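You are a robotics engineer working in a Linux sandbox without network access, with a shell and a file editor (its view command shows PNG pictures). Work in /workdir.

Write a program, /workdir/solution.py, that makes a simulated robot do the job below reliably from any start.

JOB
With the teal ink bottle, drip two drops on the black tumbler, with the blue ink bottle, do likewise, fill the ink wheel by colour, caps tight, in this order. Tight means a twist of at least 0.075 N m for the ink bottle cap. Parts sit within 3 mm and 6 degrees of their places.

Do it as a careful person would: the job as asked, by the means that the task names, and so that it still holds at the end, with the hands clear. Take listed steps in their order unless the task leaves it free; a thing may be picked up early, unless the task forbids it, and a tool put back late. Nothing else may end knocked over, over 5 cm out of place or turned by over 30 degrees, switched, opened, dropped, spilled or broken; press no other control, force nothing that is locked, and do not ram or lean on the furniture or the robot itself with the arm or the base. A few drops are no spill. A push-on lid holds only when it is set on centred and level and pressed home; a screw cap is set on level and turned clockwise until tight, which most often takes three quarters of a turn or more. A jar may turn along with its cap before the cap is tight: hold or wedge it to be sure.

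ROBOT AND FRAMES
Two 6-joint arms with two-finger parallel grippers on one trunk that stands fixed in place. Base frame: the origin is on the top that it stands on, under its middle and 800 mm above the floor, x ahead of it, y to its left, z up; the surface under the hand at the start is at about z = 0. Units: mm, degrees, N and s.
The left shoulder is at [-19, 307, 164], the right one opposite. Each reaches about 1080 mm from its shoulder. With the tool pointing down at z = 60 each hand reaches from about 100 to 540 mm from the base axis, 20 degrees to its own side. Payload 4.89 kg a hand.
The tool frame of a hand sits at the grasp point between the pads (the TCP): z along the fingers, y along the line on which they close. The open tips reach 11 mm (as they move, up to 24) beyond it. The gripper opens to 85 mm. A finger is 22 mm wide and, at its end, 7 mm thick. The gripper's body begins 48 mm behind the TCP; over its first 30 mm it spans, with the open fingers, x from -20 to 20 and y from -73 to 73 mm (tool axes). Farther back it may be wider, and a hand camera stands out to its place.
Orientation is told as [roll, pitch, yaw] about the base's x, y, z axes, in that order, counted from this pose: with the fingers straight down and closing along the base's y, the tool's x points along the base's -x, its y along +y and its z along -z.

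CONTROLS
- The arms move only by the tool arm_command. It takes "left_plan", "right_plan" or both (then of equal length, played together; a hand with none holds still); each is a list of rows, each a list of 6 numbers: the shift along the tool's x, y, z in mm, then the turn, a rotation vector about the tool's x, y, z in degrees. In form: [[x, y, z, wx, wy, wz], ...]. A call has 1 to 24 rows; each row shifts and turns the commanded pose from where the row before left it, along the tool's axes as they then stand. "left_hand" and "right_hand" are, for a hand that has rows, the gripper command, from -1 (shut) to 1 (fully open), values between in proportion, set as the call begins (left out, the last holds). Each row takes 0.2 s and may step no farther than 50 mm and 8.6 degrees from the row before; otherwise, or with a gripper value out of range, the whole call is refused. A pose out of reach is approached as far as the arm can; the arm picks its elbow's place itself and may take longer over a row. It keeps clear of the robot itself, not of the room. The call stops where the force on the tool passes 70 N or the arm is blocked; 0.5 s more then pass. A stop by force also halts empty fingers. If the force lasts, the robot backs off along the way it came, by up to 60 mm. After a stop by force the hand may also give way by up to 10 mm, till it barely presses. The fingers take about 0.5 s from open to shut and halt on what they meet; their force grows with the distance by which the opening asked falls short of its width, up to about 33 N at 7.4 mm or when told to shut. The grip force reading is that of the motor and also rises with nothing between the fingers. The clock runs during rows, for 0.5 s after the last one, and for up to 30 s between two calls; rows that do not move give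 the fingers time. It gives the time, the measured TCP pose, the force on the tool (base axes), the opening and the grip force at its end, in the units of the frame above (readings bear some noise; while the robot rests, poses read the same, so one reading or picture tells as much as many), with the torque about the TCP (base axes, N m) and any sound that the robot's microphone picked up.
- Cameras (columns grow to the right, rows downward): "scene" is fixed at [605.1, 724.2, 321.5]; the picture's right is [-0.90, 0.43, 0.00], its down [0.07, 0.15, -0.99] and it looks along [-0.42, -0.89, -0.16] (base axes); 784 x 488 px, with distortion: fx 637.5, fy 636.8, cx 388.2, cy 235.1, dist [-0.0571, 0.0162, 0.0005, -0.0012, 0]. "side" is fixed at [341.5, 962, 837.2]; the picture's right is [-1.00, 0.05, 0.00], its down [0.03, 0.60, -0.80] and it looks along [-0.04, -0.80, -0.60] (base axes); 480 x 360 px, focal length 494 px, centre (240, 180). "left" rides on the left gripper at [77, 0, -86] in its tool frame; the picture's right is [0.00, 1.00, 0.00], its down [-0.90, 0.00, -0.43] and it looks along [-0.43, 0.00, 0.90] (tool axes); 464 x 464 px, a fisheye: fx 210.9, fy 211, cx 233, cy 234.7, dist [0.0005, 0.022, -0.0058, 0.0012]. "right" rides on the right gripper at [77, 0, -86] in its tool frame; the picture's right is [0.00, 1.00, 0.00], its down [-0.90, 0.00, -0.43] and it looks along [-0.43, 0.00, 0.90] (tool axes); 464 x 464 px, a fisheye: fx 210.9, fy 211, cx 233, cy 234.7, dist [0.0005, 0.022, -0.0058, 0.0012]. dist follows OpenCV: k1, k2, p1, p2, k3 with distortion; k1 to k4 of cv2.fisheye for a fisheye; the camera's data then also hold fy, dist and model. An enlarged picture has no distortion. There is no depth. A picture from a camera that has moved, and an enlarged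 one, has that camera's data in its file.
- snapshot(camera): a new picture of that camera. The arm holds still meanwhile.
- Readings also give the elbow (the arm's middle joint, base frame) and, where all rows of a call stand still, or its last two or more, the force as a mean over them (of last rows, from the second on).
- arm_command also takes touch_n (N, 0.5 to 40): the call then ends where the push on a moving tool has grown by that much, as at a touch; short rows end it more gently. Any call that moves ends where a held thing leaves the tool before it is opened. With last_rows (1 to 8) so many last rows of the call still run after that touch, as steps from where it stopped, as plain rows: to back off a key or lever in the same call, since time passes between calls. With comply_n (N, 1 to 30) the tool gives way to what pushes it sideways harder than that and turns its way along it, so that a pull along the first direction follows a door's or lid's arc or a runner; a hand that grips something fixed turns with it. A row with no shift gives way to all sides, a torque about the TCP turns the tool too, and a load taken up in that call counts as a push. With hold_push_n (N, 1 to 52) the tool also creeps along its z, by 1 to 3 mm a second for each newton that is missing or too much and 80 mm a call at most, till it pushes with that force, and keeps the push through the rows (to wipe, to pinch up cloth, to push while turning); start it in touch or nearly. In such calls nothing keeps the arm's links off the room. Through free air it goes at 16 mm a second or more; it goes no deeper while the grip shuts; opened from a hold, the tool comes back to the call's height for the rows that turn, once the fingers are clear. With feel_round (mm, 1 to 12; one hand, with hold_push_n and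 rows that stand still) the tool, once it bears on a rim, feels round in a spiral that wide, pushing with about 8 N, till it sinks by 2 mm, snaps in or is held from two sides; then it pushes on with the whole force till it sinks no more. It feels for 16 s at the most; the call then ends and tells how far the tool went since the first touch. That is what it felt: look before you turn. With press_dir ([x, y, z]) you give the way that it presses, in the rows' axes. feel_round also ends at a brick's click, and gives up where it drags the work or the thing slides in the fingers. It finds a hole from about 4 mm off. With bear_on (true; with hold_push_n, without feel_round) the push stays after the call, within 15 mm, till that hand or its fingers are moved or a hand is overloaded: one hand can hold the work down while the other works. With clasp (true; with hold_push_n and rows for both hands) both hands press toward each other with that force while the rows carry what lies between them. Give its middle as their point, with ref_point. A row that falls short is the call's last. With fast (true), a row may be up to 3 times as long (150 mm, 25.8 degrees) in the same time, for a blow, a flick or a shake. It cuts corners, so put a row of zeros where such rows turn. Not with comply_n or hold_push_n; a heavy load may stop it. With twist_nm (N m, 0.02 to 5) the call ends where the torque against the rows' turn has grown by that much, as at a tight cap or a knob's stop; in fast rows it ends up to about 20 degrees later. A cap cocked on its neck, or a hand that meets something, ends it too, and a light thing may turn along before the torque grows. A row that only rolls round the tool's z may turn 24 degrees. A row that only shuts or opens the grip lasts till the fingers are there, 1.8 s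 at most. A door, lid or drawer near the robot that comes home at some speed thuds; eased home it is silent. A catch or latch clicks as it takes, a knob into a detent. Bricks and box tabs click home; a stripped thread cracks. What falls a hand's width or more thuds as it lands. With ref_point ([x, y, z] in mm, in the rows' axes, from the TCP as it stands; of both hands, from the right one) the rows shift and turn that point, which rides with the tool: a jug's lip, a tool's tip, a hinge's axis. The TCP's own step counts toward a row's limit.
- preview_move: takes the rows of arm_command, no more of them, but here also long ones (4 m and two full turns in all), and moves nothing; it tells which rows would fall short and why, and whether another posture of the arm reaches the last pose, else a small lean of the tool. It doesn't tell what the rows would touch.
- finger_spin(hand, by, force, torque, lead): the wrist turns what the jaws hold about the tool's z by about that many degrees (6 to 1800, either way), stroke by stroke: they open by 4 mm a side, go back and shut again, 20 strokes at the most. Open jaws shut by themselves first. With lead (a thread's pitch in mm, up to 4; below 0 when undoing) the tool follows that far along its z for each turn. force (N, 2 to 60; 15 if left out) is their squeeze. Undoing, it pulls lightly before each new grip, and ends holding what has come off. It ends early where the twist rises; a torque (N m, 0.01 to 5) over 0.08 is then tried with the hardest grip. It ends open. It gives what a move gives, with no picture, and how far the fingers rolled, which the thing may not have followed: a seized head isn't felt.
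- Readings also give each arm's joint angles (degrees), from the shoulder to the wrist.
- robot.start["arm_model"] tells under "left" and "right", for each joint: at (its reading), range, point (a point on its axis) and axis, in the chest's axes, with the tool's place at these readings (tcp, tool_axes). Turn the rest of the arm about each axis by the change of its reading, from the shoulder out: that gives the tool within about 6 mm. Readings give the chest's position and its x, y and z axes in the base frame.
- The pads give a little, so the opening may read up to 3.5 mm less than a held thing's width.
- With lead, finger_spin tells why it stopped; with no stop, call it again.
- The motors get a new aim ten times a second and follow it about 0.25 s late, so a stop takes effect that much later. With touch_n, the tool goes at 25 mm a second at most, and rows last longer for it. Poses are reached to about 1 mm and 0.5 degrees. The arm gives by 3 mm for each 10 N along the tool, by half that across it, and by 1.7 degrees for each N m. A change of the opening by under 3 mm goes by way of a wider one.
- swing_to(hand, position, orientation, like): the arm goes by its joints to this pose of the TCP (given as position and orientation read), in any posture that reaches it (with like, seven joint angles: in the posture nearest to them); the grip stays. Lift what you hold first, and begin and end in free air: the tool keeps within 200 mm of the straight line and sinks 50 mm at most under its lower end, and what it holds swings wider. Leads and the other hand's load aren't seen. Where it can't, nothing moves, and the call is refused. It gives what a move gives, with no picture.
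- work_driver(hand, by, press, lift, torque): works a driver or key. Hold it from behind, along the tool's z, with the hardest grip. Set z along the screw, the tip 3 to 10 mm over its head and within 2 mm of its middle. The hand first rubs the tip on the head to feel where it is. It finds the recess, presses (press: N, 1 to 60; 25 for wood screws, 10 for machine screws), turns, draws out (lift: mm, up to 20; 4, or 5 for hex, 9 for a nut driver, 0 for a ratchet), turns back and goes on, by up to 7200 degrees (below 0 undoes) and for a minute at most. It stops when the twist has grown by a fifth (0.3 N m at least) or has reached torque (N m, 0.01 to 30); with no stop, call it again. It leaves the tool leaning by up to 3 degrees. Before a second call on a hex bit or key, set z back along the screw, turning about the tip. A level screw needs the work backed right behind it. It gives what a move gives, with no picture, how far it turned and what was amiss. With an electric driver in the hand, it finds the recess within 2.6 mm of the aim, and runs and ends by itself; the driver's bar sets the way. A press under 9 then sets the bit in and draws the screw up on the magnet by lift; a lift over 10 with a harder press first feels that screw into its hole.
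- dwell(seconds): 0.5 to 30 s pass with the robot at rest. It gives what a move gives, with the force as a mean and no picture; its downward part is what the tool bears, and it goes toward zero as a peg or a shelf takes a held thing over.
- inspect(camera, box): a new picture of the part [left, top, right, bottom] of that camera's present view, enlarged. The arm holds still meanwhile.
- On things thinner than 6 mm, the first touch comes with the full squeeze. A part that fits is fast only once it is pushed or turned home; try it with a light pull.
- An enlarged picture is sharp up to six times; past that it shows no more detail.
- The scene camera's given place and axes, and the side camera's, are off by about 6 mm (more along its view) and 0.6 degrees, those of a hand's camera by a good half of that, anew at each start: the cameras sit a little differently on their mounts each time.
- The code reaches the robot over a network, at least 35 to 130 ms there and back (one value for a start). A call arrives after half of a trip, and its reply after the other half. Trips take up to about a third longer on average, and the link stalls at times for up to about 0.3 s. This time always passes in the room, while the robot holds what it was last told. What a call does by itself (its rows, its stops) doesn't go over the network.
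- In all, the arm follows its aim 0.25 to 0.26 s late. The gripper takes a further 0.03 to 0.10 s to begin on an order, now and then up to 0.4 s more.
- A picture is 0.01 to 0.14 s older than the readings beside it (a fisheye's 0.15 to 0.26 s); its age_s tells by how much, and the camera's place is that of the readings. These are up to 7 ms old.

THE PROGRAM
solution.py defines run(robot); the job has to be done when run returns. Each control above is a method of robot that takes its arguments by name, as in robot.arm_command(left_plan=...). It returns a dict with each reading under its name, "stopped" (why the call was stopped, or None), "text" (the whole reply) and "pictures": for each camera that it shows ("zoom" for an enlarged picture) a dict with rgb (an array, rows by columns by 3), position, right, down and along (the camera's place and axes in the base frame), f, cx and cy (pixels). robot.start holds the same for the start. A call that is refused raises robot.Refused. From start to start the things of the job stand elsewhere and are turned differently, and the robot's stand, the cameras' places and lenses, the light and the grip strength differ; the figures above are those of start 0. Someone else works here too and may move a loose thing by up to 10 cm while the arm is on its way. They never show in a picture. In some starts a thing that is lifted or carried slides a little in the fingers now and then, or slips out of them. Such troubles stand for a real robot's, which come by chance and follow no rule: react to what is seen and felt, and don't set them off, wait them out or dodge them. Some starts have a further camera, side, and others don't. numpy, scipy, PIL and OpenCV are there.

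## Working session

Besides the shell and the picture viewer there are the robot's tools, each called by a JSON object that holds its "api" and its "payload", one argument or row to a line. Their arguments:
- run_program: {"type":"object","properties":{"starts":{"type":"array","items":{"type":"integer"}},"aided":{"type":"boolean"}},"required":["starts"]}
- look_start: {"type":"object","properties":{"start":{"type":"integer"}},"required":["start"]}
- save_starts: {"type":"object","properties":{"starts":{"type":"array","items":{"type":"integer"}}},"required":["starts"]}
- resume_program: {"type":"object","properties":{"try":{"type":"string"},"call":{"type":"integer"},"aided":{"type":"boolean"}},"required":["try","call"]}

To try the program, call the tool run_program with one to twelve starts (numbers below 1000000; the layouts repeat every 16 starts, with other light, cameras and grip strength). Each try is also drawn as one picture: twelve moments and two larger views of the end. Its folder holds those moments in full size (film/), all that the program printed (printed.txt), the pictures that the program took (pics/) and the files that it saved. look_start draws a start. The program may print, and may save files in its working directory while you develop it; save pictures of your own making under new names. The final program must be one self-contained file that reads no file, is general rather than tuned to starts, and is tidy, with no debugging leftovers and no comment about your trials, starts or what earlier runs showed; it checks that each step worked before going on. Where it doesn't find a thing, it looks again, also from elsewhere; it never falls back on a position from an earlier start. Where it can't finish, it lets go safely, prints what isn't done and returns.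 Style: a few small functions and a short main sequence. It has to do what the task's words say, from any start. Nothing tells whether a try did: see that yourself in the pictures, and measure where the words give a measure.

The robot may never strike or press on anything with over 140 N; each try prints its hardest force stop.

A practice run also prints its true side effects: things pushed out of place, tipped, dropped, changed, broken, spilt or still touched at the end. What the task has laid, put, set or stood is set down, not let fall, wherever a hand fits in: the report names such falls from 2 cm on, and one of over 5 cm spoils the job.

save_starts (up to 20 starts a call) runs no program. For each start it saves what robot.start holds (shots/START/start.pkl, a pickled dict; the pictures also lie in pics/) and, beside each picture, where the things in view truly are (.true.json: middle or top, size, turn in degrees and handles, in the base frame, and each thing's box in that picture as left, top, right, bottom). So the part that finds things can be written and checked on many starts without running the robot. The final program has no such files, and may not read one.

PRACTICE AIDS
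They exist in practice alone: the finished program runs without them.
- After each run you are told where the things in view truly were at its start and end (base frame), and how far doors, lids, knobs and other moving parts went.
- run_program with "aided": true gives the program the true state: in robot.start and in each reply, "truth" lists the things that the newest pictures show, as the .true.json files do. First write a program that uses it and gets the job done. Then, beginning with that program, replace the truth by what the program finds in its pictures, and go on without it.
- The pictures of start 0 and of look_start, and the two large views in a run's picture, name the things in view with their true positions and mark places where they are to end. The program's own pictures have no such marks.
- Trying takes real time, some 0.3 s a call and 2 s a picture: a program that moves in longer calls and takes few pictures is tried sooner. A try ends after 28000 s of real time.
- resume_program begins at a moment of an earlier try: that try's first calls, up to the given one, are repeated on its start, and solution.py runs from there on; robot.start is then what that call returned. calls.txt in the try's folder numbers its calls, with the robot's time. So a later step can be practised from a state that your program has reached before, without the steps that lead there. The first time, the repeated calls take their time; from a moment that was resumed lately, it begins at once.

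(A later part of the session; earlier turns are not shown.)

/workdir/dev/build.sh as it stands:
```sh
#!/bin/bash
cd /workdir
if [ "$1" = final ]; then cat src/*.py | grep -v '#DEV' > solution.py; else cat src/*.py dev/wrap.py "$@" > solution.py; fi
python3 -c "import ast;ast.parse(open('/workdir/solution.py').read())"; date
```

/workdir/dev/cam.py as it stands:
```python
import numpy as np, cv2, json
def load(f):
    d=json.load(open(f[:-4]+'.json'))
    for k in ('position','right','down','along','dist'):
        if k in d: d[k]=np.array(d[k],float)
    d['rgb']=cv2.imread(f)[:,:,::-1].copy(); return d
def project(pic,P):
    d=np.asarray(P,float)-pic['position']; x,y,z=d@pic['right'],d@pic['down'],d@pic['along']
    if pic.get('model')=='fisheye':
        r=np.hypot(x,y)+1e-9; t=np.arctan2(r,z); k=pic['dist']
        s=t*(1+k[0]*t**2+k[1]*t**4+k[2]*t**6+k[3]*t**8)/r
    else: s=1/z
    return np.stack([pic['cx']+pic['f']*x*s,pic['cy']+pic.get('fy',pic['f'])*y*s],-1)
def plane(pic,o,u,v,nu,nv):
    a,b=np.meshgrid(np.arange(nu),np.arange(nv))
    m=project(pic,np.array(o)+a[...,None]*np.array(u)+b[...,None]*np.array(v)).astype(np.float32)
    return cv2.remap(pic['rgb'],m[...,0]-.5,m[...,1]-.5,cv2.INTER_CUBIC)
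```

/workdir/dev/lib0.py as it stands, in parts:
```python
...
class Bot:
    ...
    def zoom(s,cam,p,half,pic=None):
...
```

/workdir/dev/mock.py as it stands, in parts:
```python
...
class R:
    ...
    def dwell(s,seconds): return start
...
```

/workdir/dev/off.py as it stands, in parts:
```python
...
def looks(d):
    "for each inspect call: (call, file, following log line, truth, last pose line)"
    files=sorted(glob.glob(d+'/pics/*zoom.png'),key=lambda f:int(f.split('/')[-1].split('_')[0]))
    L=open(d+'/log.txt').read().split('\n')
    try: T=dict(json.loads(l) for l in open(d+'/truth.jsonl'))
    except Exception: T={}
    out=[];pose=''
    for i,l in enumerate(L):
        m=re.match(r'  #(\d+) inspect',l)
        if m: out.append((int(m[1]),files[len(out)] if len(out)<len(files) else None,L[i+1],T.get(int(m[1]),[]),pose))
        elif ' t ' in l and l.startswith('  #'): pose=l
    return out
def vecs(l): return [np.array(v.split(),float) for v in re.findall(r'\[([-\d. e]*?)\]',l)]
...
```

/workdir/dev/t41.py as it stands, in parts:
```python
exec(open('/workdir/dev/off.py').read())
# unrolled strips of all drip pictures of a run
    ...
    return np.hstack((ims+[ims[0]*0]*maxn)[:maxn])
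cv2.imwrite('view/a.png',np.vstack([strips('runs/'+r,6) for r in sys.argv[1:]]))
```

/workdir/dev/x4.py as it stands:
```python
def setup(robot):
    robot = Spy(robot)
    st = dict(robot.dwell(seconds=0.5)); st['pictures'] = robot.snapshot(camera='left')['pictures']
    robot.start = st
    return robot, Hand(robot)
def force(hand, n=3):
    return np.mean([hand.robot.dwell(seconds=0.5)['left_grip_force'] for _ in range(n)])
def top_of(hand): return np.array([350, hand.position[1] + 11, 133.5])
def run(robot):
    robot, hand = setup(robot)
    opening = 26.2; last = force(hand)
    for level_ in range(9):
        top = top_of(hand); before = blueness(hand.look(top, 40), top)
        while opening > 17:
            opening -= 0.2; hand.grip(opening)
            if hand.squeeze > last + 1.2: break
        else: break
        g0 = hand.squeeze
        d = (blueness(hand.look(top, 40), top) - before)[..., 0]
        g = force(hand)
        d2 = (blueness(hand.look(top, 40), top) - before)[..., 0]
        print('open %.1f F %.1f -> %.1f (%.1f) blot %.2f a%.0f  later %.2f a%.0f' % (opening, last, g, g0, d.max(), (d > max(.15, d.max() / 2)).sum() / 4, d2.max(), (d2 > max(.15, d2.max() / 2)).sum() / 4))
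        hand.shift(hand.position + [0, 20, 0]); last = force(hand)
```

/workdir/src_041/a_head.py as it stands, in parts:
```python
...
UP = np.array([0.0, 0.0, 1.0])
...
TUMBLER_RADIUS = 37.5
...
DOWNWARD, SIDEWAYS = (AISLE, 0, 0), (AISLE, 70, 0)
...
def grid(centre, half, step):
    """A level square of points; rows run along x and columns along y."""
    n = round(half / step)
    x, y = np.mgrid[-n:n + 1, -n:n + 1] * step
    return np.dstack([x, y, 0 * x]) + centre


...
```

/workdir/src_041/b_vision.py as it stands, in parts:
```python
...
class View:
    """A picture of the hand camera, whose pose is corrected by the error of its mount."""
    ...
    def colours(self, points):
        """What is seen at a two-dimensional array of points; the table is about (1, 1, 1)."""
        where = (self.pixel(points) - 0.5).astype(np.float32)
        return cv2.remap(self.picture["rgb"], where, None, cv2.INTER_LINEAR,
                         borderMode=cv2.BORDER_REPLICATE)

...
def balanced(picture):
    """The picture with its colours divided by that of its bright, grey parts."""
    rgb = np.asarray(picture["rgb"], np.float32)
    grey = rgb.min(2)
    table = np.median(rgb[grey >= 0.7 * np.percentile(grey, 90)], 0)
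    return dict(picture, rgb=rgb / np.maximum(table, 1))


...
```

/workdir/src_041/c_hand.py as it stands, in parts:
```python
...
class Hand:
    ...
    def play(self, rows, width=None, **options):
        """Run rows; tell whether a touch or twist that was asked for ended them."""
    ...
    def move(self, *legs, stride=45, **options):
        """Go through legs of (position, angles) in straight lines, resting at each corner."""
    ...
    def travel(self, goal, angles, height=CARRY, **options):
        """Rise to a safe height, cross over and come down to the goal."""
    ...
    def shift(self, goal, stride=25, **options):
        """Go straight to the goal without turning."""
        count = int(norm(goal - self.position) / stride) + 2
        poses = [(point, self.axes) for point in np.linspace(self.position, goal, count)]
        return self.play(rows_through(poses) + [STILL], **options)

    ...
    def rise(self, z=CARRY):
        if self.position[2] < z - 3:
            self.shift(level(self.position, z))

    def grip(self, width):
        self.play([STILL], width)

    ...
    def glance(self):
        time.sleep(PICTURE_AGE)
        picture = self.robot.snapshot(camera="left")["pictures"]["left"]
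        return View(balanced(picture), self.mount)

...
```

```bash
cd /workdir && cat > dev/t43.py <<'E'
exec(open('/workdir/dev/off.py').read())
def strips(d,sel,maxn=7):
    ims=[]; L=looks(d)
    files=sorted(glob.glob(d+'/pics/*zoom.png'),key=lambda f:int(f.split('/')[-1].split('_')[0]))[-len(L):]
    for i,(c,_,nxt,T,pose) in list(enumerate(L))[sel]:
        p=vecs(pose)[0]; top=np.array([350,p[1]+11,133.5])
        P=grid(0,20,0.11)[:, 80:-80]; a=(P[...,0]+4)/TUMBLER_RADIUS; P[...,0]=TUMBLER_RADIUS*np.sin(a); P[...,2]=TUMBLER_RADIUS*(np.cos(a)-1)
        v=View(balanced(load(files[i])),np.zeros(6))
        im=np.uint8(np.clip(v.colours(top+P)**0.6*255,0,255))[:,:,::-1].copy()
        cv2.putText(im,'%s t%s g%s'%(d.split('start')[1],re.search(r' t (\S+)',pose)[1],re.search(r' g (\S+)',pose)[1]),(2,12),0,0.45,(0,0,255)); ims.append(im)
    return np.hstack((ims+[ims[0]*0]*maxn)[:maxn])
cv2.imwrite('view/a.png',np.vstack([strips('runs/'+r,eval(sys.argv[1])) for r in sys.argv[2:]]))
E
python3 dev/t43.py 'slice(1,None,3)' 042_start79 043_start83; grep -v inspect runs/043_start83/log.txt | sed 's/\[.*\] M [-0-9.]*//' | cut -c1-70
```

```text
  #1 dwell seconds=0.5 t 215.1  w 27.8 g 4.7 q7 -159.4  
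  #2 snapshot
  #3 dwell seconds=0.5 t 216.3  w 27.8 g 4.8 q7 -159.4  
  #4 dwell seconds=0.5 t 217.4  w 27.8 g 4.8 q7 -159.4  
  #5 dwell seconds=0.5 t 218.5  w 27.8 g 4.6 q7 -159.4  
  #7 arm_c plan=1 hand=26.0 t 219.8  w 27.8 g 4.7 q7 -159.4  
  #8 arm_c plan=1 hand=25.8 t 220.6  w 27.8 g 4.3 q7 -159.4  
  #9 arm_c plan=1 hand=25.6 t 221.6  w 27.8 g 8.3 q7 -159.4  
  #11 dwell seconds=0.5 t 223.1  w 27.8 g 8.0 q7 -159.4  
  #12 dwell seconds=0.5 t 224.2  w 27.8 g 7.6 q7 -159.4  
  #13 dwell seconds=0.5 t 225.3  w 27.8 g 7.8 q7 -159.4  
  #15 arm_c plan=2 t 226.7  w 27.8 g 7.5 q7 -160.1  
  #16 dwell seconds=0.5 t 227.8  w 27.8 g 7.8 q7 -160.1  
  #17 dwell seconds=0.5 t 228.9  w 27.8 g 8.0 q7 -160.1  
  #18 dwell seconds=0.5 t 229.9  w 27.8 g 7.9 q7 -160.1  
  #20 arm_c plan=1 hand=25.4 t 231.2  w 27.8 g 8.0 q7 -160.1  
  #21 arm_c plan=1 hand=25.2 t 232.0  w 27.8 g 8.1 q7 -160.1  
  #22 arm_c plan=1 hand=25.0 t 232.8  w 27.8 g 8.5 q7 -160.1  
  #23 arm_c plan=1 hand=24.8 t 233.6  w 27.8 g 7.7 q7 -160.1  
  #24 arm_c plan=1 hand=24.6 t 234.9  w 27.8 g 12.2 q7 -160.1  
  #26 dwell seconds=0.5 t 236.4  w 27.8 g 12.2 q7 -160.1  
  #27 dwell seconds=0.5 t 237.6  w 27.8 g 12.5 q7 -160.1  
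  #28 dwell seconds=0.5 t 238.6  w 27.8 g 11.8 q7 -160.1  
  #30 arm_c plan=2 t 240.1  w 27.8 g 12.1 q7 -160.8  
  #31 dwell seconds=0.5 t 241.2  w 27.8 g 12.6 q7 -160.8  
  #32 dwell seconds=0.5 t 242.3  w 27.8 g 12.3 q7 -160.8  
  #33 dwell seconds=0.5 t 243.4  w 27.8 g 12.4 q7 -160.8  
  #35 arm_c plan=1 hand=24.4 t 244.6  w 27.8 g 12.1 q7 -160.8  
  #36 arm_c plan=1 hand=24.2 t 245.4  w 27.8 g 12.3 q7 -160.8  
  #37 arm_c plan=1 hand=24.0 t 246.2  w 27.8 g 17.0 q7 -160.8  
  #39 dwell seconds=0.5 t 247.7  w 27.8 g 16.8 q7 -160.8  
  #40 dwell seconds=0.5 t 248.8  w 27.8 g 16.4 q7 -160.8  
  #41 dwell seconds=0.5 t 249.9  w 27.8 g 16.6 q7 -160.8  
  #43 arm_c plan=2 t 251.3  w 27.8 g 16.7 q7 -161.5  
  #44 dwell seconds=0.5 t 252.4  w 27.8 g 16.6 q7 -161.5  
  #45 dwell seconds=0.5 t 253.5  w 27.8 g 16.6 q7 -161.5  
  #46 dwell seconds=0.5 t 254.6  w 27.8 g 17.1 q7 -161.5  
  #48 arm_c plan=1 hand=23.8 t 255.8  w 27.8 g 16.9 q7 -161.5  
  #49 arm_c plan=1 hand=23.6 t 256.7  w 27.8 g 16.9 q7 -161.5  
  #50 arm_c plan=1 hand=23.4 t 257.5  w 27.8 g 16.6 q7 -161.5  
  #51 arm_c plan=1 hand=23.2 t 258.3  w 27.8 g 16.5 q7 -161.5  
  #52 arm_c plan=1 hand=23.0 t 259.1  w 27.8 g 16.3 q7 -161.5  
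  #53 arm_c plan=1 hand=22.8 t 259.9  w 27.8 g 20.8 q7 -161.5  
  #55 dwell seconds=0.5 t 261.4  w 27.8 g 21.3 q7 -161.5  
  #56 dwell seconds=0.5 t 262.5  w 27.8 g 21.8 q7 -161.5  
  #57 dwell seconds=0.5 t 263.6  w 27.8 g 20.9 q7 -161.5  
  #59 arm_c plan=2 t 265.2  w 27.8 g 21.0 q7 -162.2  
  #60 dwell seconds=0.5 t 266.4  w 27.8 g 21.0 q7 -162.2  
  #61 dwell seconds=0.5 t 267.4  w 27.8 g 21.5 q7 -162.2  
  #62 dwell seconds=0.5 t 268.5  w 27.8 g 20.9 q7 -162.2  
  #64 arm_c plan=1 hand=22.6 t 269.8  w 27.8 g 21.5 q7 -162.2  
  #65 arm_c plan=1 hand=22.4 t 270.6  w 27.8 g 21.0 q7 -162.2  
  #66 arm_c plan=1 hand=22.2 t 271.9  w 27.8 g 25.6 q7 -162.2  
  #68 dwell seconds=0.5 t 273.4  w 27.8 g 25.6 q7 -162.2  
  #69 dwell seconds=0.5 t 274.6  w 27.8 g 26.0 q7 -162.2  
  #70 dwell seconds=0.5 t 275.7  w 27.8 g 25.9 q7 -162.2  
  #72 arm_c plan=2 t 277.1  w 27.8 g 26.1 q7 -162.9  
  #73 dwell seconds=0.5 t 278.2  w 27.8 g 25.5 q7 -162.9  
  #74 dwell seconds=0.5 t 279.3  w 27.8 g 26.1 q7 -162.9  
  #75 dwell seconds=0.5 t 280.4  w 27.8 g 25.7 q7 -162.9  
  #77 arm_c plan=1 hand=22.0 t 281.6  w 27.8 g 25.8 q7 -162.9  
  #78 arm_c plan=1 hand=21.8 t 282.4  w 27.8 g 24.8 q7 -162.9  
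  #79 arm_c plan=1 hand=21.6 t 283.2  w 27.8 g 25.2 q7 -162.9  
  #80 arm_c plan=1 hand=21.4 t 284.0  w 27.8 g 26.2 q7 -162.9  
  #81 arm_c plan=1 hand=21.2 t 284.8  w 27.8 g 26.0 q7 -162.9  
  #82 arm_c plan=1 hand=21.0 t 285.6  w 27.8 g 25.8 q7 -162.9  
  #83 arm_c plan=1 hand=20.8 t 286.4  w 27.8 g 25.2 q7 -162.9  
  #84 arm_c plan=1 hand=20.6 t 287.2  w 27.8 g 25.5 q7 -162.9  
  #85 arm_c plan=1 hand=20.4 t 288.0  w 27.8 g 25.5 q7 -162.9  
  #86 arm_c plan=1 hand=20.2 t 288.8  w 27.8 g 26.2 q7 -162.9  
  #87 arm_c plan=1 hand=20.0 t 289.7  w 27.8 g 34.5 q7 -162.9  
  #89 dwell seconds=0.5 t 291.2  w 27.8 g 34.5 q7 -162.9  
  #90 dwell seconds=0.5 t 292.3  w 27.8 g 34.0 q7 -162.9  
  #91 dwell seconds=0.5 t 293.4  w 27.8 g 34.4 q7 -162.9  
  #93 arm_c plan=2 t 294.8  w 27.8 g 34.3 q7 -163.6  
  #94 dwell seconds=0.5 t 295.9  w 27.8 g 33.8 q7 -163.6  
  #95 dwell seconds=0.5 t 297.0  w 27.8 g 34.4 q7 -163.6  
  #96 dwell seconds=0.5 t 298.1  w 27.8 g 34.6 q7 -163.6  
  #98 arm_c plan=1 hand=19.8 t 299.4  w 27.8 g 34.4 q7 -163.6  
  #99 arm_c plan=1 hand=19.6 t 300.2  w 27.8 g 33.8 q7 -163.6  
  #100 arm_c plan=1 hand=19.4 t 301.5  w 27.8 g 43.0 q7 -163.6  
  #102 dwell seconds=0.5 t 303.0  w 27.8 g 42.9 q7 -163.6  
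  #103 dwell seconds=0.5 t 304.1  w 27.8 g 42.7 q7 -163.6  
  #104 dwell seconds=0.5 t 305.2  w 27.8 g 43.1 q7 -163.6  
  #106 arm_c plan=2 t 306.6  w 27.8 g 42.9 q7 -164.4  
  #107 dwell seconds=0.5 t 307.9  w 27.8 g 42.9 q7 -164.4  
  #108 dwell seconds=0.5 t 309.0  w 27.8 g 42.8 q7 -164.4  
  #109 dwell seconds=0.5 t 310.1  w 27.8 g 42.9 q7 -164.4  
  #111 arm_c plan=1 hand=19.2 t 311.3  w 27.8 g 42.6 q7 -164.4  
  #112 arm_c plan=1 hand=19.0 t 312.1  w 27.8 g 42.9 q7 -164.4  
  #113 arm_c plan=1 hand=18.8 t 312.9  w 27.8 g 42.9 q7 -164.4  
  #114 arm_c plan=1 hand=18.6 t 313.7  w 27.8 g 42.5 q7 -164.4  
  #115 arm_c plan=1 hand=18.4 t 314.5  w 27.8 g 42.6 q7 -164.4  
  #116 arm_c plan=1 hand=18.2 t 315.3  w 27.8 g 42.9 q7 -164.4  
  #117 arm_c plan=1 hand=18.0 t 316.1  w 27.8 g 42.8 q7 -164.4  
  #118 arm_c plan=1 hand=17.8 t 316.9  w 27.8 g 43.0 q7 -164.4  
  #119 arm_c plan=1 hand=17.6 t 317.8  w 27.8 g 43.1 q7 -164.4  
  #120 arm_c plan=1 hand=17.4 t 318.6  w 27.8 g 42.6 q7 -164.4  
  #121 arm_c plan=1 hand=17.2 t 319.4  w 27.8 g 42.5 q7 -164.4  
  #122 arm_c plan=1 hand=17.0 t 320.3  w 27.8 g 43.0 q7 -164.4  
  #123 arm_c plan=1 hand=16.8 t 321.1  w 27.8 g 42.8 q7 -164.4  
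```

View /workdir/view/a.png

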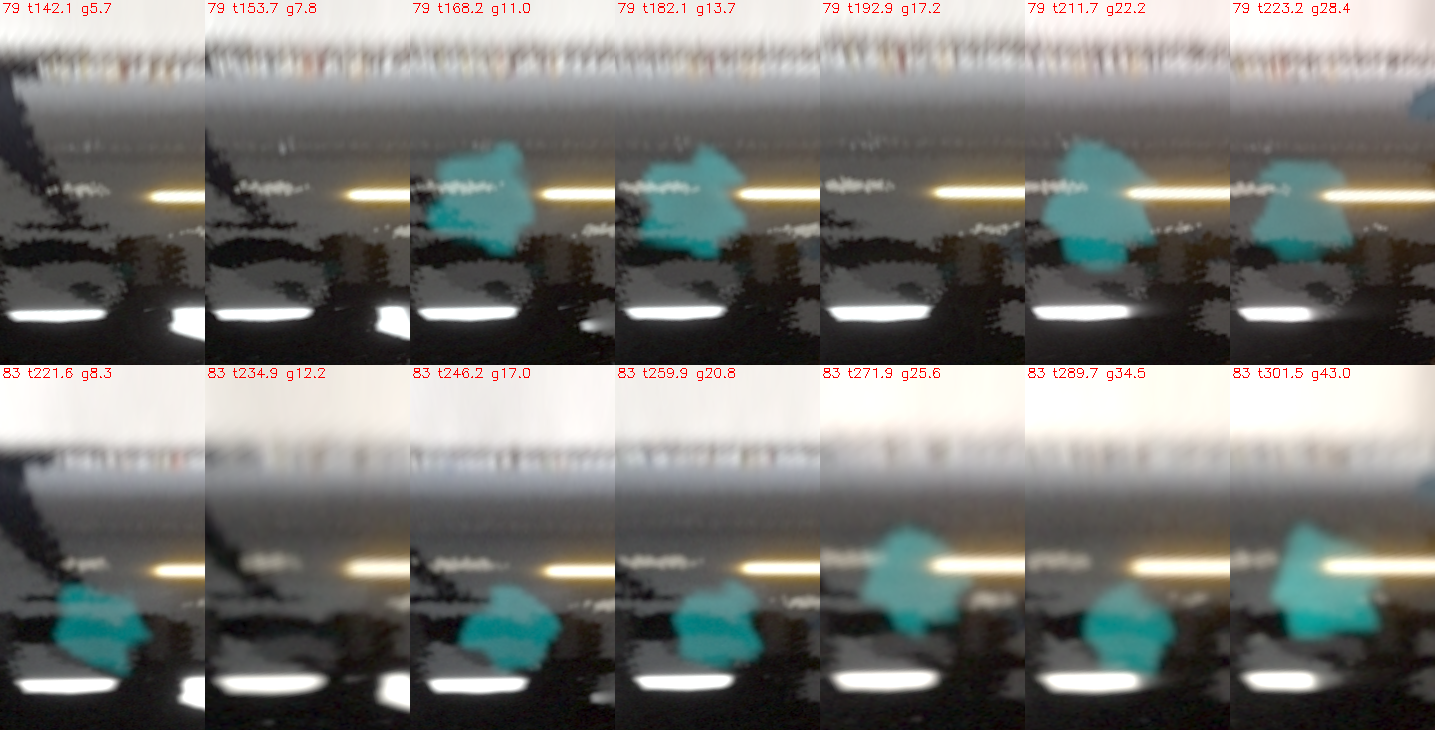

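```bash
cd /workdir && sed -i '/^def run/,$d' dev/x4.py && cat > dev/x5.py <<'E'
def run(robot):
    robot, hand = setup(robot)
    hand.shift(hand.position + [0, 70, 0], stride=10, width=23.9)
    hand.glance(); hand.glance()
    print(hand.squeeze)
    robot.dwell(seconds=3)
    hand.shift(hand.position + [0, 100, 0], stride=10, width=0)
    hand.glance(); hand.glance()
    print(hand.squeeze)
E
dev/build.sh dev/x4.py dev/x5.py
```

```text
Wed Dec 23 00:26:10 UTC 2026
```

{"api": "resume_program", "payload": {
  "try": "041_start83",
  "call": 109
}}

```text
start 83: the program ran to its end; ended at 226 s after 9 calls; force stops 0; side effects: ink teal is still touched; picture: runs/044_start83/film.png
truly, at the start (base frame, mm): teal ink bottle middle [211.0, -201.0, 43.0], turned -71.0 degrees; black tumbler middle [350.0, 135.0, 96.0], turned 0.0 degrees; blue ink bottle middle [229.0, -267.0, 43.0], turned 103.0 degrees; red ink bottle middle [285.0, -148.0, 43.0], turned -112.0 degrees; orange ink bottle middle [380.0, -323.0, 43.0], turned -82.0 degrees; yellow ink bottle middle [302.0, -270.0, 43.0], turned -87.0 degrees; green ink bottle middle [256.0, -327.0, 43.0], turned -86.0 degrees; purple ink bottle middle [201.0, -318.0, 43.0], turned -85.0 degrees; pink ink bottle middle [186.0, -387.0, 43.0], turned -52.0 degrees; white ink bottle middle [183.0, -105.0, 43.0], turned -110.0 degrees; ink bottle cap middle [162.0, -175.0, 17.0], turned -90.0 degrees; ink bottle cap middle [162.0, -243.0, 17.0], turned -93.0 degrees; white tumbler middle [675.0, -439.0, 285.0], turned -90.0 degrees; pink foam arm middle [675.0, -435.0, 175.0], turned -90.0 degrees; alcohol spray bottle trigger middle [649.0, -550.0, 180.0], turned to -0.0 degrees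 (shut 0.0, open 20.0); green foam arm middle [675.0, -326.0, 175.0], turned -90.0 degrees
truly, at the end (base frame, mm): teal ink bottle middle [338.0, 226.0, 224.0], turned -30.0 degrees; black tumbler middle [350.0, 134.0, 96.0], turned 180.0 degrees; blue ink bottle middle [229.0, -267.0, 43.0], turned 103.0 degrees; red ink bottle middle [285.0, -148.0, 43.0], turned -112.0 degrees; orange ink bottle middle [380.0, -323.0, 43.0], turned -82.0 degrees; yellow ink bottle middle [302.0, -270.0, 43.0], turned -87.0 degrees; green ink bottle middle [256.0, -327.0, 43.0], turned -86.0 degrees; purple ink bottle middle [201.0, -318.0, 43.0], turned -85.0 degrees; pink ink bottle middle [186.0, -387.0, 43.0], turned -52.0 degrees; white ink bottle middle [183.0, -105.0, 43.0], turned -110.0 degrees; ink bottle cap middle [162.0, -175.0, 17.0], turned -90.0 degrees; ink bottle cap middle [162.0, -243.0, 17.0], turned -93.0 degrees; turner arm middle [350.0, 245.0, 96.0], turned 180.0 degrees; drive socket middle [350.0, 403.0, 96.0], turned to 3518.2 degrees (shut 0.0, open 360.0); cup turner middle [350.0, 333.0, 69.0], turned -90.0 degrees; parchment sheet middle [365.0, 89.0, 1.0], its own corners [[202.0, 272.0, 0.0], [224.0, -112.0, 5.0], [529.0, -94.0, 5.0], [506.0, 290.0, 0.0]], 100% lying open
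truly, parts that move: alcohol spray bottle trigger turns from 0 (shut) to 20 (open) degrees: -0 at the start, -0 to -0 on the way, -0 at the end; drive socket turns from 0 (shut) to 360 (open) degrees: 3393.5 at the start, 3393.5 to 3518.2 on the way, 3518.2 at the end
14.7
40.5
```

```bash
cd /workdir && cat > dev/t44.py <<'E'
exec(open('/workdir/dev/off.py').read())
# unrolled whole tumbler from the last n left pictures
d='runs/'+sys.argv[1]; ims=[]
for f in sorted(glob.glob(d+'/pics/*left.png'),key=lambda f:int(f.split('/')[-1].split('_')[0]))[-int(sys.argv[2]):]:
    s,y=np.mgrid[-18:22:0.2,30:250:0.2]; a=s/TUMBLER_RADIUS
    P=np.dstack([350+TUMBLER_RADIUS*np.sin(a),y,96+TUMBLER_RADIUS*np.cos(a)])
    v=View(balanced(load(f)),np.zeros(6))
    ims.append(np.uint8(np.clip(v.colours(P)**0.6*255,0,255))[:,:,::-1].copy())
cv2.imwrite('view/a.png',np.vstack(ims))
E
python3 dev/t44.py 044_start83 4; sed 's/\[.*\] M [-0-9.]*//' runs/044_start83/log.txt
```

```text
  #1 dwell seconds=0.5 t 215.1  w 27.8 g 4.7 q7 -159.4  
  #2 snapshot
  #3 arm_c plan=9 hand=23.9 t 217.6  w 27.8 g 14.7 q7 -161.8  
  #4 snapshot
  #5 snapshot
  #6 dwell seconds=3 t 222.0  w 27.8 g 14.1 q7 -161.8  
  #7 arm_c plan=12 hand=0.0 t 225.0  w 27.8 g 40.5 q7 -165.5  
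  #8 snapshot
  #9 snapshot
```

View /workdir/view/a.png

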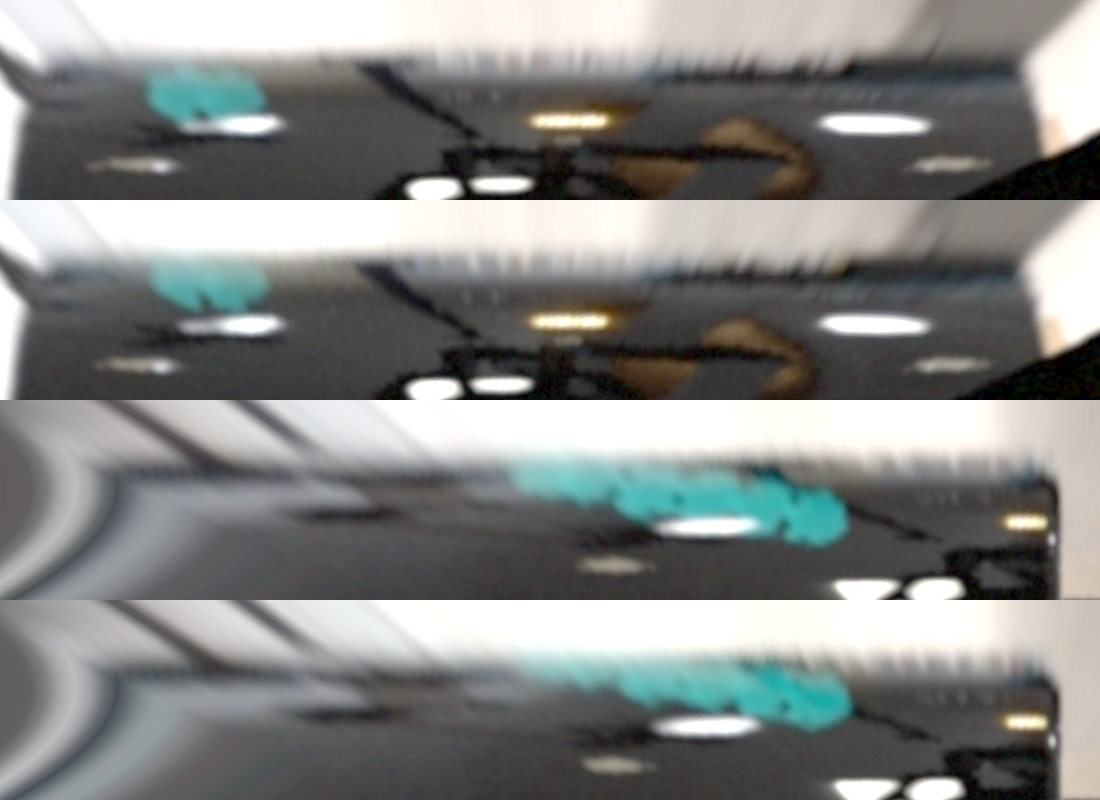

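```bash
cd /workdir && for r in 008 010 011 012 013; do echo == $r; sed -n '/^def run/,$p' runs/${r}_start2/solution.py | cut -c1-200; cut -c1-260 runs/${r}_start2/printed.txt | sed 's/ aim .* w / w /; s/ q \[.*//' | head -20; done
```

```text
== 008
def run(robot):
    b=Bot(robot)
    b.move('left',[375,-56,48],aim(180,70))
    b.move('left',[335,-56,32],aim(180,70),step=15)
    for w in (30,26.3):
        b.grip('left',w,hold=2)
    b.path('left',[([330,-55,150],aim(180,70)),([340,110,225],aim(180,90))],step=30)
    r=robot.snapshot(camera='left'); print(b.truth('teal',r),b.truth('black',r),r.keys())
    b.path('left',[([340,110,225],aim(180,90,80)),([335,110,225],aim(180,95,168))])
    p,R=b.pose('left'); tip=p+R@[60,0,-14]
    for i in range(4):
        r=b.zoom('left',tip,25)
        b.last=robot.dwell(seconds=1); b.show('left')
    r=robot.snapshot(camera='left'); print(b.truth('teal',r),b.truth('black',r))
    b.zoom('scene',tip,100)
left t 22.3 w 45.1 g 0.0
left t 23.5 w 45.1 g 0.1
left t 24.6 w 30.6 g 0.0
left t 25.6 w 27.8 g 3.8
left t 28.3 w 27.8 g 4.1
[{'name': 'teal ink bottle', 'centre': [342.0, 110.0, 238.0], 'size': [29.0, 29.0, 86.0], 'yaw': -139.0, 'tilt': 20, 'foot_top_z': [190.0, 285.0]}] [{'name': 'black tumbler', 'centre': [350.0, 135.0, 96.0], 'size': [75.0, 75.0, 217.0], 'yaw': -180.0, 'tilt': 9
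left t 33.2 w 27.8 g 4.7
left t 34.8 w 27.8 g 3.8
left t 36.4 w 27.8 g 4.6
left t 38.0 w 27.8 g 3.8
left t 39.6 w 27.8 g 4.2
[{'name': 'teal ink bottle', 'centre': [335.0, 112.0, 212.0], 'size': [29.0, 29.0, 86.0], 'yaw': 138.0, 'tilt': 162, 'foot_top_z': [166.0, 258.0]}] [{'name': 'black tumbler', 'centre': [350.0, 135.0, 96.0], 'size': [75.0, 75.0, 217.0], 'yaw': 3.0, 'tilt': 90, 
== 010
def run(robot):
    b=Bot(robot)
    b.zoom('scene',[350,130,125],70)
    b.move('left',[361,50,220])
    b.zoom('scene',[350,130,125],70)
    b.move('left',[361,190,220],width=23.1,step=10)
    b.zoom('scene',[350,130,125],70)
    b.zoom('side',[350,130,125],90)
    b.move('left',[361,50,220],step=10)
    b.zoom('scene',[350,130,125],70)
    b.move('left',[361,190,220],width=0,step=10)
    b.zoom('scene',[350,130,125],70)
    b.move('left',[361,50,220],step=10)
    b.zoom('scene',[350,130,125],70)
    b.move('left',[361,190,220],width=24.6,step=10)
    b.zoom('scene',[350,130,125],70)
    b.move('left',[361,50,220],width=21,step=10)
    b.zoom('scene',[350,130,125],70)
left t 34.2 w 27.9 g 3.9
left t 37.6 w 27.9 g 24.2
left t 41.1 w 27.9 g 24.0
left t 44.6 w 27.9 g 38.5
left t 48.0 w 27.9 g 38.3
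left t 51.4 w 27.9 g 15.3
left t 54.9 w 27.9 g 37.8
== 011
def run(robot):
    b=Bot(robot)
    b.move('left',[375,-56,48],aim(180,70),quiet=True)
    b.move('left',[335,-56,32],aim(180,70),step=15,quiet=True)
    b.grip('left',24.3,hold=2)
    b.path('left',[([330,-55,150],aim(180,70)),([368,80,245],aim(180,90))],step=30)
    b.path('left',[([368,80,245],aim(180,90,80)),([372,80,245],aim(180,90,165))])
    for k in range(11):
        if k:
            t=b.last['time_s'];r=b.grip('left',24.3-0.3*k,quiet=True); print(k,round(r['time_s']-t,1),r['left_width'],r['left_grip_force'])
        b.zoom('left',[355,92,133],30)
    robot.snapshot(camera='left')
left t 24.6 w 28.2 g 14.9
left t 27.2 w 28.2 g 15.0
left t 31.9 w 28.2 g 15.0
1 0.9 28.2 15.2
2 0.8 28.2 19.7
3 0.8 28.2 19.6
4 0.9 28.2 19.2
5 0.8 28.2 19.4
6 1.3 28.2 23.0
7 0.8 28.2 23.6
8 0.9 28.2 23.4
9 0.8 28.2 22.9
10 1.3 28.2 30.7
== 012
def run(robot):
    b=Bot(robot)
    b.move('left',[375,-56,48],aim(180,70),quiet=True)
    b.move('left',[335,-56,32],aim(180,70),step=15,quiet=True)
    b.grip('left',24.5,hold=2)
    b.path('left',[([330,-55,150],aim(180,70)),([345,80,250],aim(180,90))],step=30)
    b.path('left',[([345,80,250],aim(180,90,80)),([345,80,250],aim(180,90,165))])
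    for k in range(19):
        if k:
            t=b.last['time_s'];r=b.grip('left',24.5-0.25*k,quiet=True); print(k,round(r['time_s']-t,1),r['left_width'],r['left_grip_force'])
        b.zoom('left',[355,92,133],30)
    robot.snapshot(camera='left')
left t 24.6 w 28.2 g 14.9
left t 27.2 w 28.2 g 15.0
left t 31.9 w 28.2 g 14.6
Traceback (most recent call last):
  File "solution.py", line 93, in run
    b.zoom('left',[355,92,133],30)
    ~~~~~~^^^^^^^^^^^^^^^^^^^^^^^^
  File "solution.py", line 76, in zoom
    return s.r.inspect(camera=cam,box=[int(u-h),int(v-h),int(u+h),int(v+h)])
           ~~~~~~~~~~~^^^^^^^^^^^^^^^^^^^^^^^^^^^^^^^^^^^^^^^^^^^^^^^^^^^^^^
Refused: -26 is not a number from 0 to 464
== 013
def run(robot):
    b=Bot(robot)
    g=0
    for k in range(19):
        t=b.last['time_s'];r=b.grip('left',24.5-0.25*k,quiet=True); print(k,24.5-0.25*k,round(r['time_s']-t,1),r['left_width'],r['left_grip_force'])
        if r['left_grip_force']>g+1.2:
            g=r['left_grip_force']
            robot.snapshot(camera='left')
            b.zoom('scene',[350,90,125],50)
0 24.5 0.8 27.9 14.8
1 24.25 0.9 27.9 15.3
2 24.0 0.8 27.9 15.0
3 23.75 0.7 27.9 14.8
4 23.5 0.8 27.9 19.1
5 23.25 0.9 27.9 19.6
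6 23.0 1.2 27.9 24.1
7 22.75 0.9 27.9 23.9
8 22.5 0.8 27.9 23.3
9 22.25 0.7 27.9 23.1
10 22.0 0.8 27.9 23.6
11 21.75 0.7 27.9 23.5
12 21.5 0.8 27.9 31.2
13 21.25 0.9 27.9 31.0
14 21.0 0.7 27.9 30.9
15 20.75 0.8 27.9 31.2
16 20.5 1.3 27.9 39.3
17 20.25 0.8 27.9 39.0
18 20.0 0.8 27.9 38.9
```

```bash
cd /workdir && cat > dev/x5.py <<'E'
def run(robot):
    robot, hand = setup(robot)
    p0 = hand.position; opening = 26.0; last = force(hand, 2)
    for k in range(6):
        hand.shift(p0 + [0, 62 * (k % 3) - 8, 0]); sign = 1
        while opening > 20:
            opening -= 0.25
            hand.play([[*map(float, np.array([0, 16 * sign, 0]) @ hand.axes), 0, 0, 0]] * 3, width=opening); sign = -sign
            if hand.squeeze > last + 1.5: break
        else: break
        robot.snapshot(camera='left')
        g = force(hand, 2)
        print('open %.2f F %.1f -> %.1f' % (opening, last, g)); last = g
E
dev/build.sh dev/x4.py dev/x5.py
```

```text
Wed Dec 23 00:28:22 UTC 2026
```

{"api": "resume_program", "payload": {
  "try": "041_start83",
  "call": 109
}}

```text
start 83: the program ran to its end; ended at 267 s after 50 calls; force stops 0; side effects: ink teal is still touched; picture: runs/045_start83/film.png
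truly, at the start (base frame, mm): teal ink bottle middle [211.0, -201.0, 43.0], turned -71.0 degrees; black tumbler middle [350.0, 135.0, 96.0], turned 0.0 degrees; blue ink bottle middle [229.0, -267.0, 43.0], turned 103.0 degrees; red ink bottle middle [285.0, -148.0, 43.0], turned -112.0 degrees; orange ink bottle middle [380.0, -323.0, 43.0], turned -82.0 degrees; yellow ink bottle middle [302.0, -270.0, 43.0], turned -87.0 degrees; green ink bottle middle [256.0, -327.0, 43.0], turned -86.0 degrees; purple ink bottle middle [201.0, -318.0, 43.0], turned -85.0 degrees; pink ink bottle middle [186.0, -387.0, 43.0], turned -52.0 degrees; white ink bottle middle [183.0, -105.0, 43.0], turned -110.0 degrees; ink bottle cap middle [162.0, -175.0, 17.0], turned -90.0 degrees; ink bottle cap middle [162.0, -243.0, 17.0], turned -93.0 degrees; white tumbler middle [675.0, -439.0, 285.0], turned -90.0 degrees; pink foam arm middle [675.0, -435.0, 175.0], turned -90.0 degrees; alcohol spray bottle trigger middle [649.0, -550.0, 180.0], turned to -0.0 degrees (shut 0.0, open 20.0); green foam arm middle [675.0, -326.0, 175.0], turned -90.0 degrees
truly, at the end (base frame, mm): teal ink bottle middle [338.0, 172.0, 223.0], turned -30.0 degrees; black tumbler middle [350.0, 134.0, 96.0], turned -1.0 degrees; blue ink bottle middle [229.0, -267.0, 43.0], turned 103.0 degrees; red ink bottle middle [285.0, -148.0, 43.0], turned -112.0 degrees; orange ink bottle middle [380.0, -323.0, 43.0], turned -82.0 degrees; yellow ink bottle middle [302.0, -270.0, 43.0], turned -87.0 degrees; green ink bottle middle [256.0, -327.0, 43.0], turned -86.0 degrees; purple ink bottle middle [201.0, -318.0, 43.0], turned -85.0 degrees; pink ink bottle middle [186.0, -387.0, 43.0], turned -52.0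 degrees; white ink bottle middle [183.0, -105.0, 43.0], turned -110.0 degrees; ink bottle cap middle [162.0, -175.0, 17.0], turned -90.0 degrees; ink bottle cap middle [162.0, -243.0, 17.0], turned -93.0 degrees; turner arm middle [350.0, 245.0, 96.0], turned 0.0 degrees; parchment sheet middle [365.0, 89.0, 1.0], its own corners [[202.0, 272.0, 0.0], [224.0, -112.0, 5.0], [529.0, -94.0, 5.0], [506.0, 290.0, 0.0]], 100% lying open; drive socket middle [350.0, 403.0, 96.0], turned to 4136.6 degrees (shut 0.0, open 360.0); cup turner middle [350.0, 333.0, 69.0], turned -90.0 degrees
truly, parts that move: alcohol spray bottle trigger turns from 0 (shut) to 20 (open) degrees: -0 at the start, -0 to -0 on the way, -0 at the end; drive socket turns from 0 (shut) to 360 (open) degrees: 3523.1 at the start, 3523.1 to 4136.6 on the way, 4136.6 at the end
open 25.50 F 4.8 -> 8.9
open 24.50 F 8.9 -> 12.2
open 24.00 F 12.2 -> 16.6
open 23.00 F 16.6 -> 20.9
open 22.00 F 20.9 -> 25.7
open 20.50 F 25.7 -> 34.2
```

{"api": "resume_program", "payload": {
  "try": "041_start65",
  "call": 71
}}

```text
start 65: the program ran to its end; ended at 184 s after 52 calls; force stops 0; side effects: ink teal is still touched; picture: runs/046_start65/film.png
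truly, at the start (base frame, mm): teal ink bottle middle [226.0, -184.0, 43.0], turned -64.0 degrees; black tumbler middle [350.0, 135.0, 96.0], turned 0.0 degrees; blue ink bottle middle [212.0, -242.0, 43.0], turned -76.0 degrees; red ink bottle middle [305.0, -138.0, 43.0], turned 169.0 degrees; orange ink bottle middle [290.0, -211.0, 43.0], turned -80.0 degrees; yellow ink bottle middle [347.0, -312.0, 43.0], turned -107.0 degrees; green ink bottle middle [419.0, -337.0, 43.0], turned -70.0 degrees; purple ink bottle middle [237.0, -315.0, 43.0], turned -82.0 degrees; pink ink bottle middle [163.0, -322.0, 43.0], turned -93.0 degrees; white ink bottle middle [192.0, -119.0, 43.0], turned -79.0 degrees; ink bottle cap middle [174.0, -164.0, 17.0], turned -83.0 degrees; ink bottle cap middle [166.0, -212.0, 17.0], turned -96.0 degrees; lid middle [535.0, -180.0, 83.0], turned -65.0 degrees; dial middle [550.0, -120.0, 48.0], turned to 0.0 degrees (shut 0.0, open 355.0); ink bottle cap middle [347.0, -312.0, 73.0], turned -107.0 degrees; ink bottle cap middle [299.0, -397.0, 73.0], turned -106.0 degrees
truly, at the end (base frame, mm): teal ink bottle middle [338.0, 174.0, 225.0], turned 127.0 degrees; black tumbler middle [350.0, 134.0, 96.0], turned 0.0 degrees; blue ink bottle middle [212.0, -242.0, 43.0], turned -76.0 degrees; red ink bottle middle [305.0, -138.0, 43.0], turned 169.0 degrees; orange ink bottle middle [290.0, -211.0, 43.0], turned -80.0 degrees; yellow ink bottle middle [347.0, -312.0, 43.0], turned -107.0 degrees; green ink bottle middle [419.0, -337.0, 43.0], turned -70.0 degrees; purple ink bottle middle [237.0, -315.0, 43.0], turned -82.0 degrees; pink ink bottle middle [163.0, -322.0, 43.0], turned -93.0 degrees; white ink bottle middle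 [192.0, -119.0, 43.0], turned -79.0 degrees; ink bottle cap middle [174.0, -164.0, 17.0], turned -83.0 degrees; ink bottle cap middle [166.0, -212.0, 17.0], turned -96.0 degrees; turner arm middle [350.0, 245.0, 96.0], turned 0.0 degrees; parchment sheet middle [365.0, 89.0, 1.0], its own corners [[202.0, 272.0, 0.0], [224.0, -112.0, 5.0], [529.0, -94.0, 5.0], [506.0, 290.0, 0.0]], 100% lying open; cup turner middle [349.0, 333.0, 69.0], turned -90.0 degrees; stir stick middle [555.0, 117.0, 1.0], turned -92.0 degrees
truly, parts that move: dial turns from 0 (shut) to 355 (open) degrees: 0 at the start, 0 to 0 on the way, 0 at the end; drive socket turns from 0 (shut) to 360 (open) degrees: 2285.2 at the start, 2285.2 to 2895.1 on the way, 2895.1 at the end
open 25.50 F 3.3 -> 7.8
open 24.50 F 7.8 -> 11.3
open 23.50 F 11.3 -> 15.9
open 22.50 F 15.9 -> 20.8
open 21.50 F 20.8 -> 24.4
open 20.00 F 24.4 -> 33.0
```

{"api": "resume_program", "payload": {
  "try": "039_start61",
  "call": 81
}}

```text
start 61: the program ran to its end; ended at 196 s after 49 calls; force stops 0; side effects: ink teal is still touched; picture: runs/047_start61/film.png
truly, at the start (base frame, mm): teal ink bottle middle [208.0, -203.0, 43.0], turned -69.0 degrees; black tumbler middle [350.0, 135.0, 96.0], turned 0.0 degrees; blue ink bottle middle [245.0, -273.0, 43.0], turned 71.0 degrees; red ink bottle middle [285.0, -165.0, 43.0], turned 113.0 degrees; orange ink bottle middle [264.0, -219.0, 43.0], turned -79.0 degrees; yellow ink bottle middle [294.0, -274.0, 43.0], turned -92.0 degrees; green ink bottle middle [422.0, -329.0, 43.0], turned 163.0 degrees; purple ink bottle middle [217.0, -331.0, 43.0], turned -67.0 degrees; pink ink bottle middle [176.0, -394.0, 43.0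], turned 95.0 degrees; white ink bottle middle [194.0, -87.0, 43.0], turned -57.0 degrees; ink bottle cap middle [158.0, -179.0, 17.0], turned -87.0 degrees; ink bottle cap middle [162.0, -233.0, 17.0], turned -90.0 degrees; lid middle [535.0, -180.0, 83.0], turned -65.0 degrees; dial middle [550.0, -120.0, 48.0], turned to 0.0 degrees (shut 0.0, open 355.0); ink bottle cap middle [299.0, -397.0, 73.0], turned -106.0 degrees; kitchen timer middle [550.0, -120.0, 17.0], turned -90.0 degrees
truly, at the end (base frame, mm): teal ink bottle middle [334.0, 172.0, 222.0], turned 56.0 degrees; black tumbler middle [350.0, 134.0, 96.0], turned -180.0 degrees; blue ink bottle middle [245.0, -273.0, 43.0], turned 71.0 degrees; red ink bottle middle [285.0, -165.0, 43.0], turned 113.0 degrees; orange ink bottle middle [264.0, -219.0, 43.0], turned -79.0 degrees; yellow ink bottle middle [294.0, -274.0, 43.0], turned -92.0 degrees; green ink bottle middle [422.0, -329.0, 43.0], turned 163.0 degrees; purple ink bottle middle [217.0, -331.0, 43.0], turned -67.0 degrees; pink ink bottle middle [176.0, -394.0, 43.0], turned 95.0 degrees; white ink bottle middle [126.0, 73.0, 43.0], turned -146.0 degrees; ink bottle cap middle [158.0, -179.0, 17.0], turned -87.0 degrees; ink bottle cap middle [162.0, -233.0, 17.0], turned -90.0 degrees; turner arm middle [350.0, 245.0, 96.0], turned -180.0 degrees; parchment sheet middle [365.0, 89.0, 1.0], its own corners [[202.0, 272.0, 0.0], [224.0, -112.0, 5.0], [529.0, -94.0, 5.0], [506.0, 290.0, 0.0]], 100% lying open; ink bottle cap middle [126.0, 73.0, 73.0], turned -146.0 degrees; cup turner middle [350.0, 333.0, 69.0], turned -90.0 degrees
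truly, parts that move: dial turns from 0 (shut) to 355 (open) degrees: 0 at the start, 0 to 0 on the way, 0 at the end; drive socket turns from 0 (shut) to 360 (open) degrees: 364.7 at the start, 364.7 to 622.1 on the way, 622.1 at the end
open 25.50 F 3.5 -> 7.1
open 24.50 F 7.1 -> 12.1
open 23.50 F 12.1 -> 16.5
open 22.00 F 16.5 -> 21.5
open 21.00 F 21.5 -> 25.8
```

```bash
cd /workdir && cat > dev/t44.py <<'E'
exec(open('/workdir/dev/off.py').read())
# unrolled whole tumbler from the left pictures of a resumed run
cols=[]
for r in sys.argv[1:]:
  d='runs/'+r; ims=[]; txt=open(d+'/printed.txt').read().strip().split('\n')
  for f,t in zip(sorted(glob.glob(d+'/pics/*left.png'),key=lambda f:int(f.split('/')[-1].split('_')[0]))[-len(txt):],txt):
    s,y=np.mgrid[-16:32:0.42,25:250:0.42]; a=s/TUMBLER_RADIUS
    P=np.dstack([350+TUMBLER_RADIUS*np.sin(a),y,96+TUMBLER_RADIUS*np.cos(a)])
    v=View(balanced(load(f)),np.zeros(6))
    im=np.uint8(np.clip(v.colours(P)**0.6*255,0,255))[:,:,::-1].copy(); cv2.putText(im,r[9:]+' '+t,(2,12),0,0.45,(0,0,255)); ims.append(im)
  cols.append(ims)
n=max(map(len,cols))
cv2.imwrite('view/a.png',np.hstack([np.vstack(c+[c[0]*0]*(n-len(c))) for c in cols]))
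E
python3 dev/t44.py 045_start83 046_start65 047_start61
```

```text
(no output)
```

View /workdir/view/a.png

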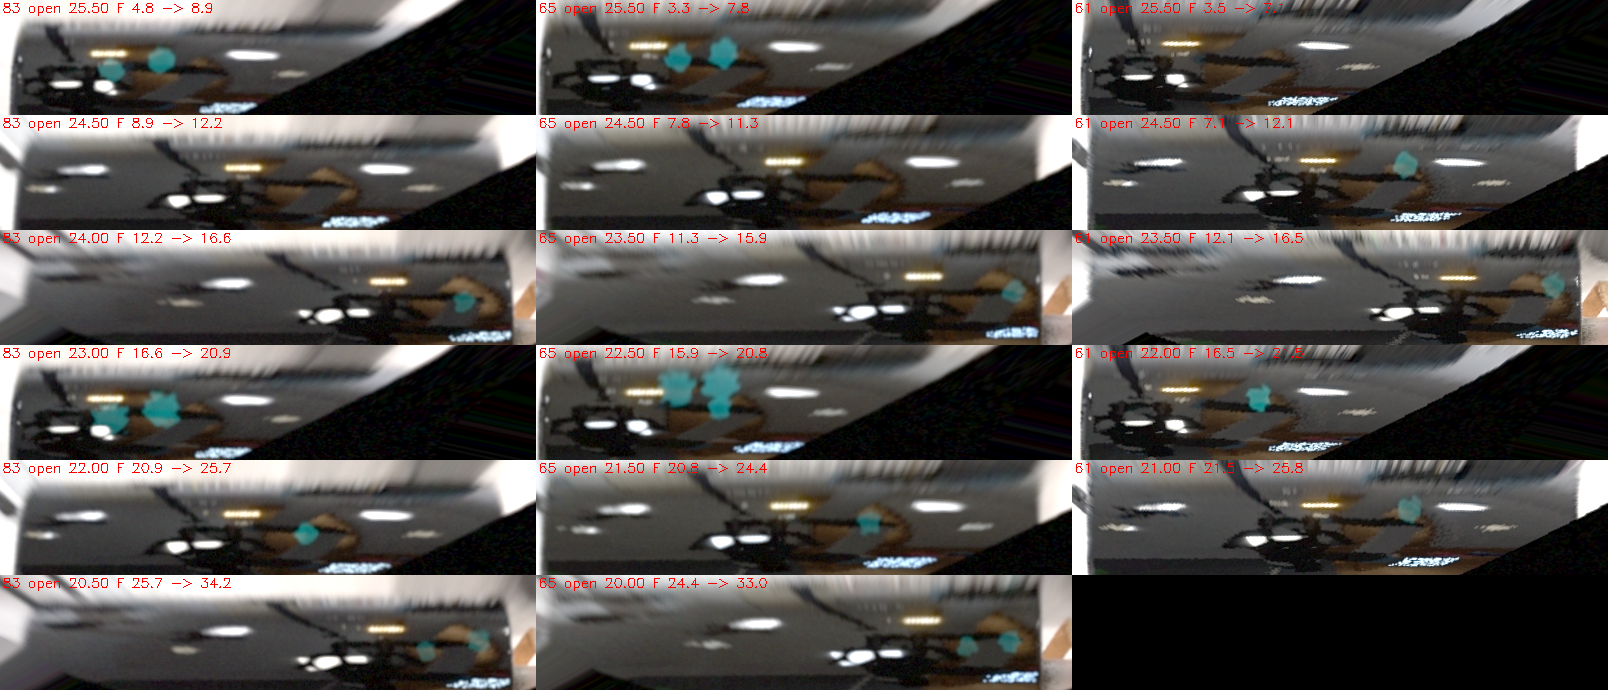

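```bash
cd /workdir && cat > dev/x5.py <<'E'
def run(robot):
    robot, hand = setup(robot)
    hand.angles = np.array(SIDEWAYS, float)
    opening = HOLD
    hand.grip(opening); print('hold', hand.width, hand.squeeze)
    hand.rise()
    goal = np.array([332., 45, 232])
    hand.travel(goal + 30 * UP, (0, 70, 0)); hand.move((goal, (0, 70, 168)), stride=20)
    robot.snapshot(camera='left')
    last = force(hand, 2)
    for k in range(1, 5):
        hand.move((goal + [0, 42 * k - 55, 0], (0, 70, 168)))
        while opening > 17:
            opening -= 0.25
            hand.play([[*map(float, np.array([0, s, 0]) @ hand.axes), 0, 0, 0] for s in (17, 17, -17, -17)], width=opening)
            if hand.squeeze > last + 1.3: break
        else: break
        time.sleep(0.3); robot.snapshot(camera='left')
        g = force(hand, 2)
        print('open %.2f F %.1f -> %.1f' % (opening, last, g)); last = g
HOLD = 24.5
E
dev/build.sh dev/x4.py dev/x5.py; for r in 041_start65 039_start61 041_start92 039_start76 041_start71 041_start68 041_start74 039_start67 039_start62; do echo $r $(grep -E 'plan=1[78] touch_n=5' runs/$r/log.txt | cut -c1-7) ; done
```

```text
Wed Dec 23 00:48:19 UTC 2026
041_start65 #66 a #114
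039_start61 #76 a #116
041_start92 #72 a #134
039_start76 #82 a #126
041_start71 #68 a #110
041_start68 #68 a #106 #154
041_start74 #67 a #117
039_start67 #66 a #153 #204
039_start62 #67 a #111
```

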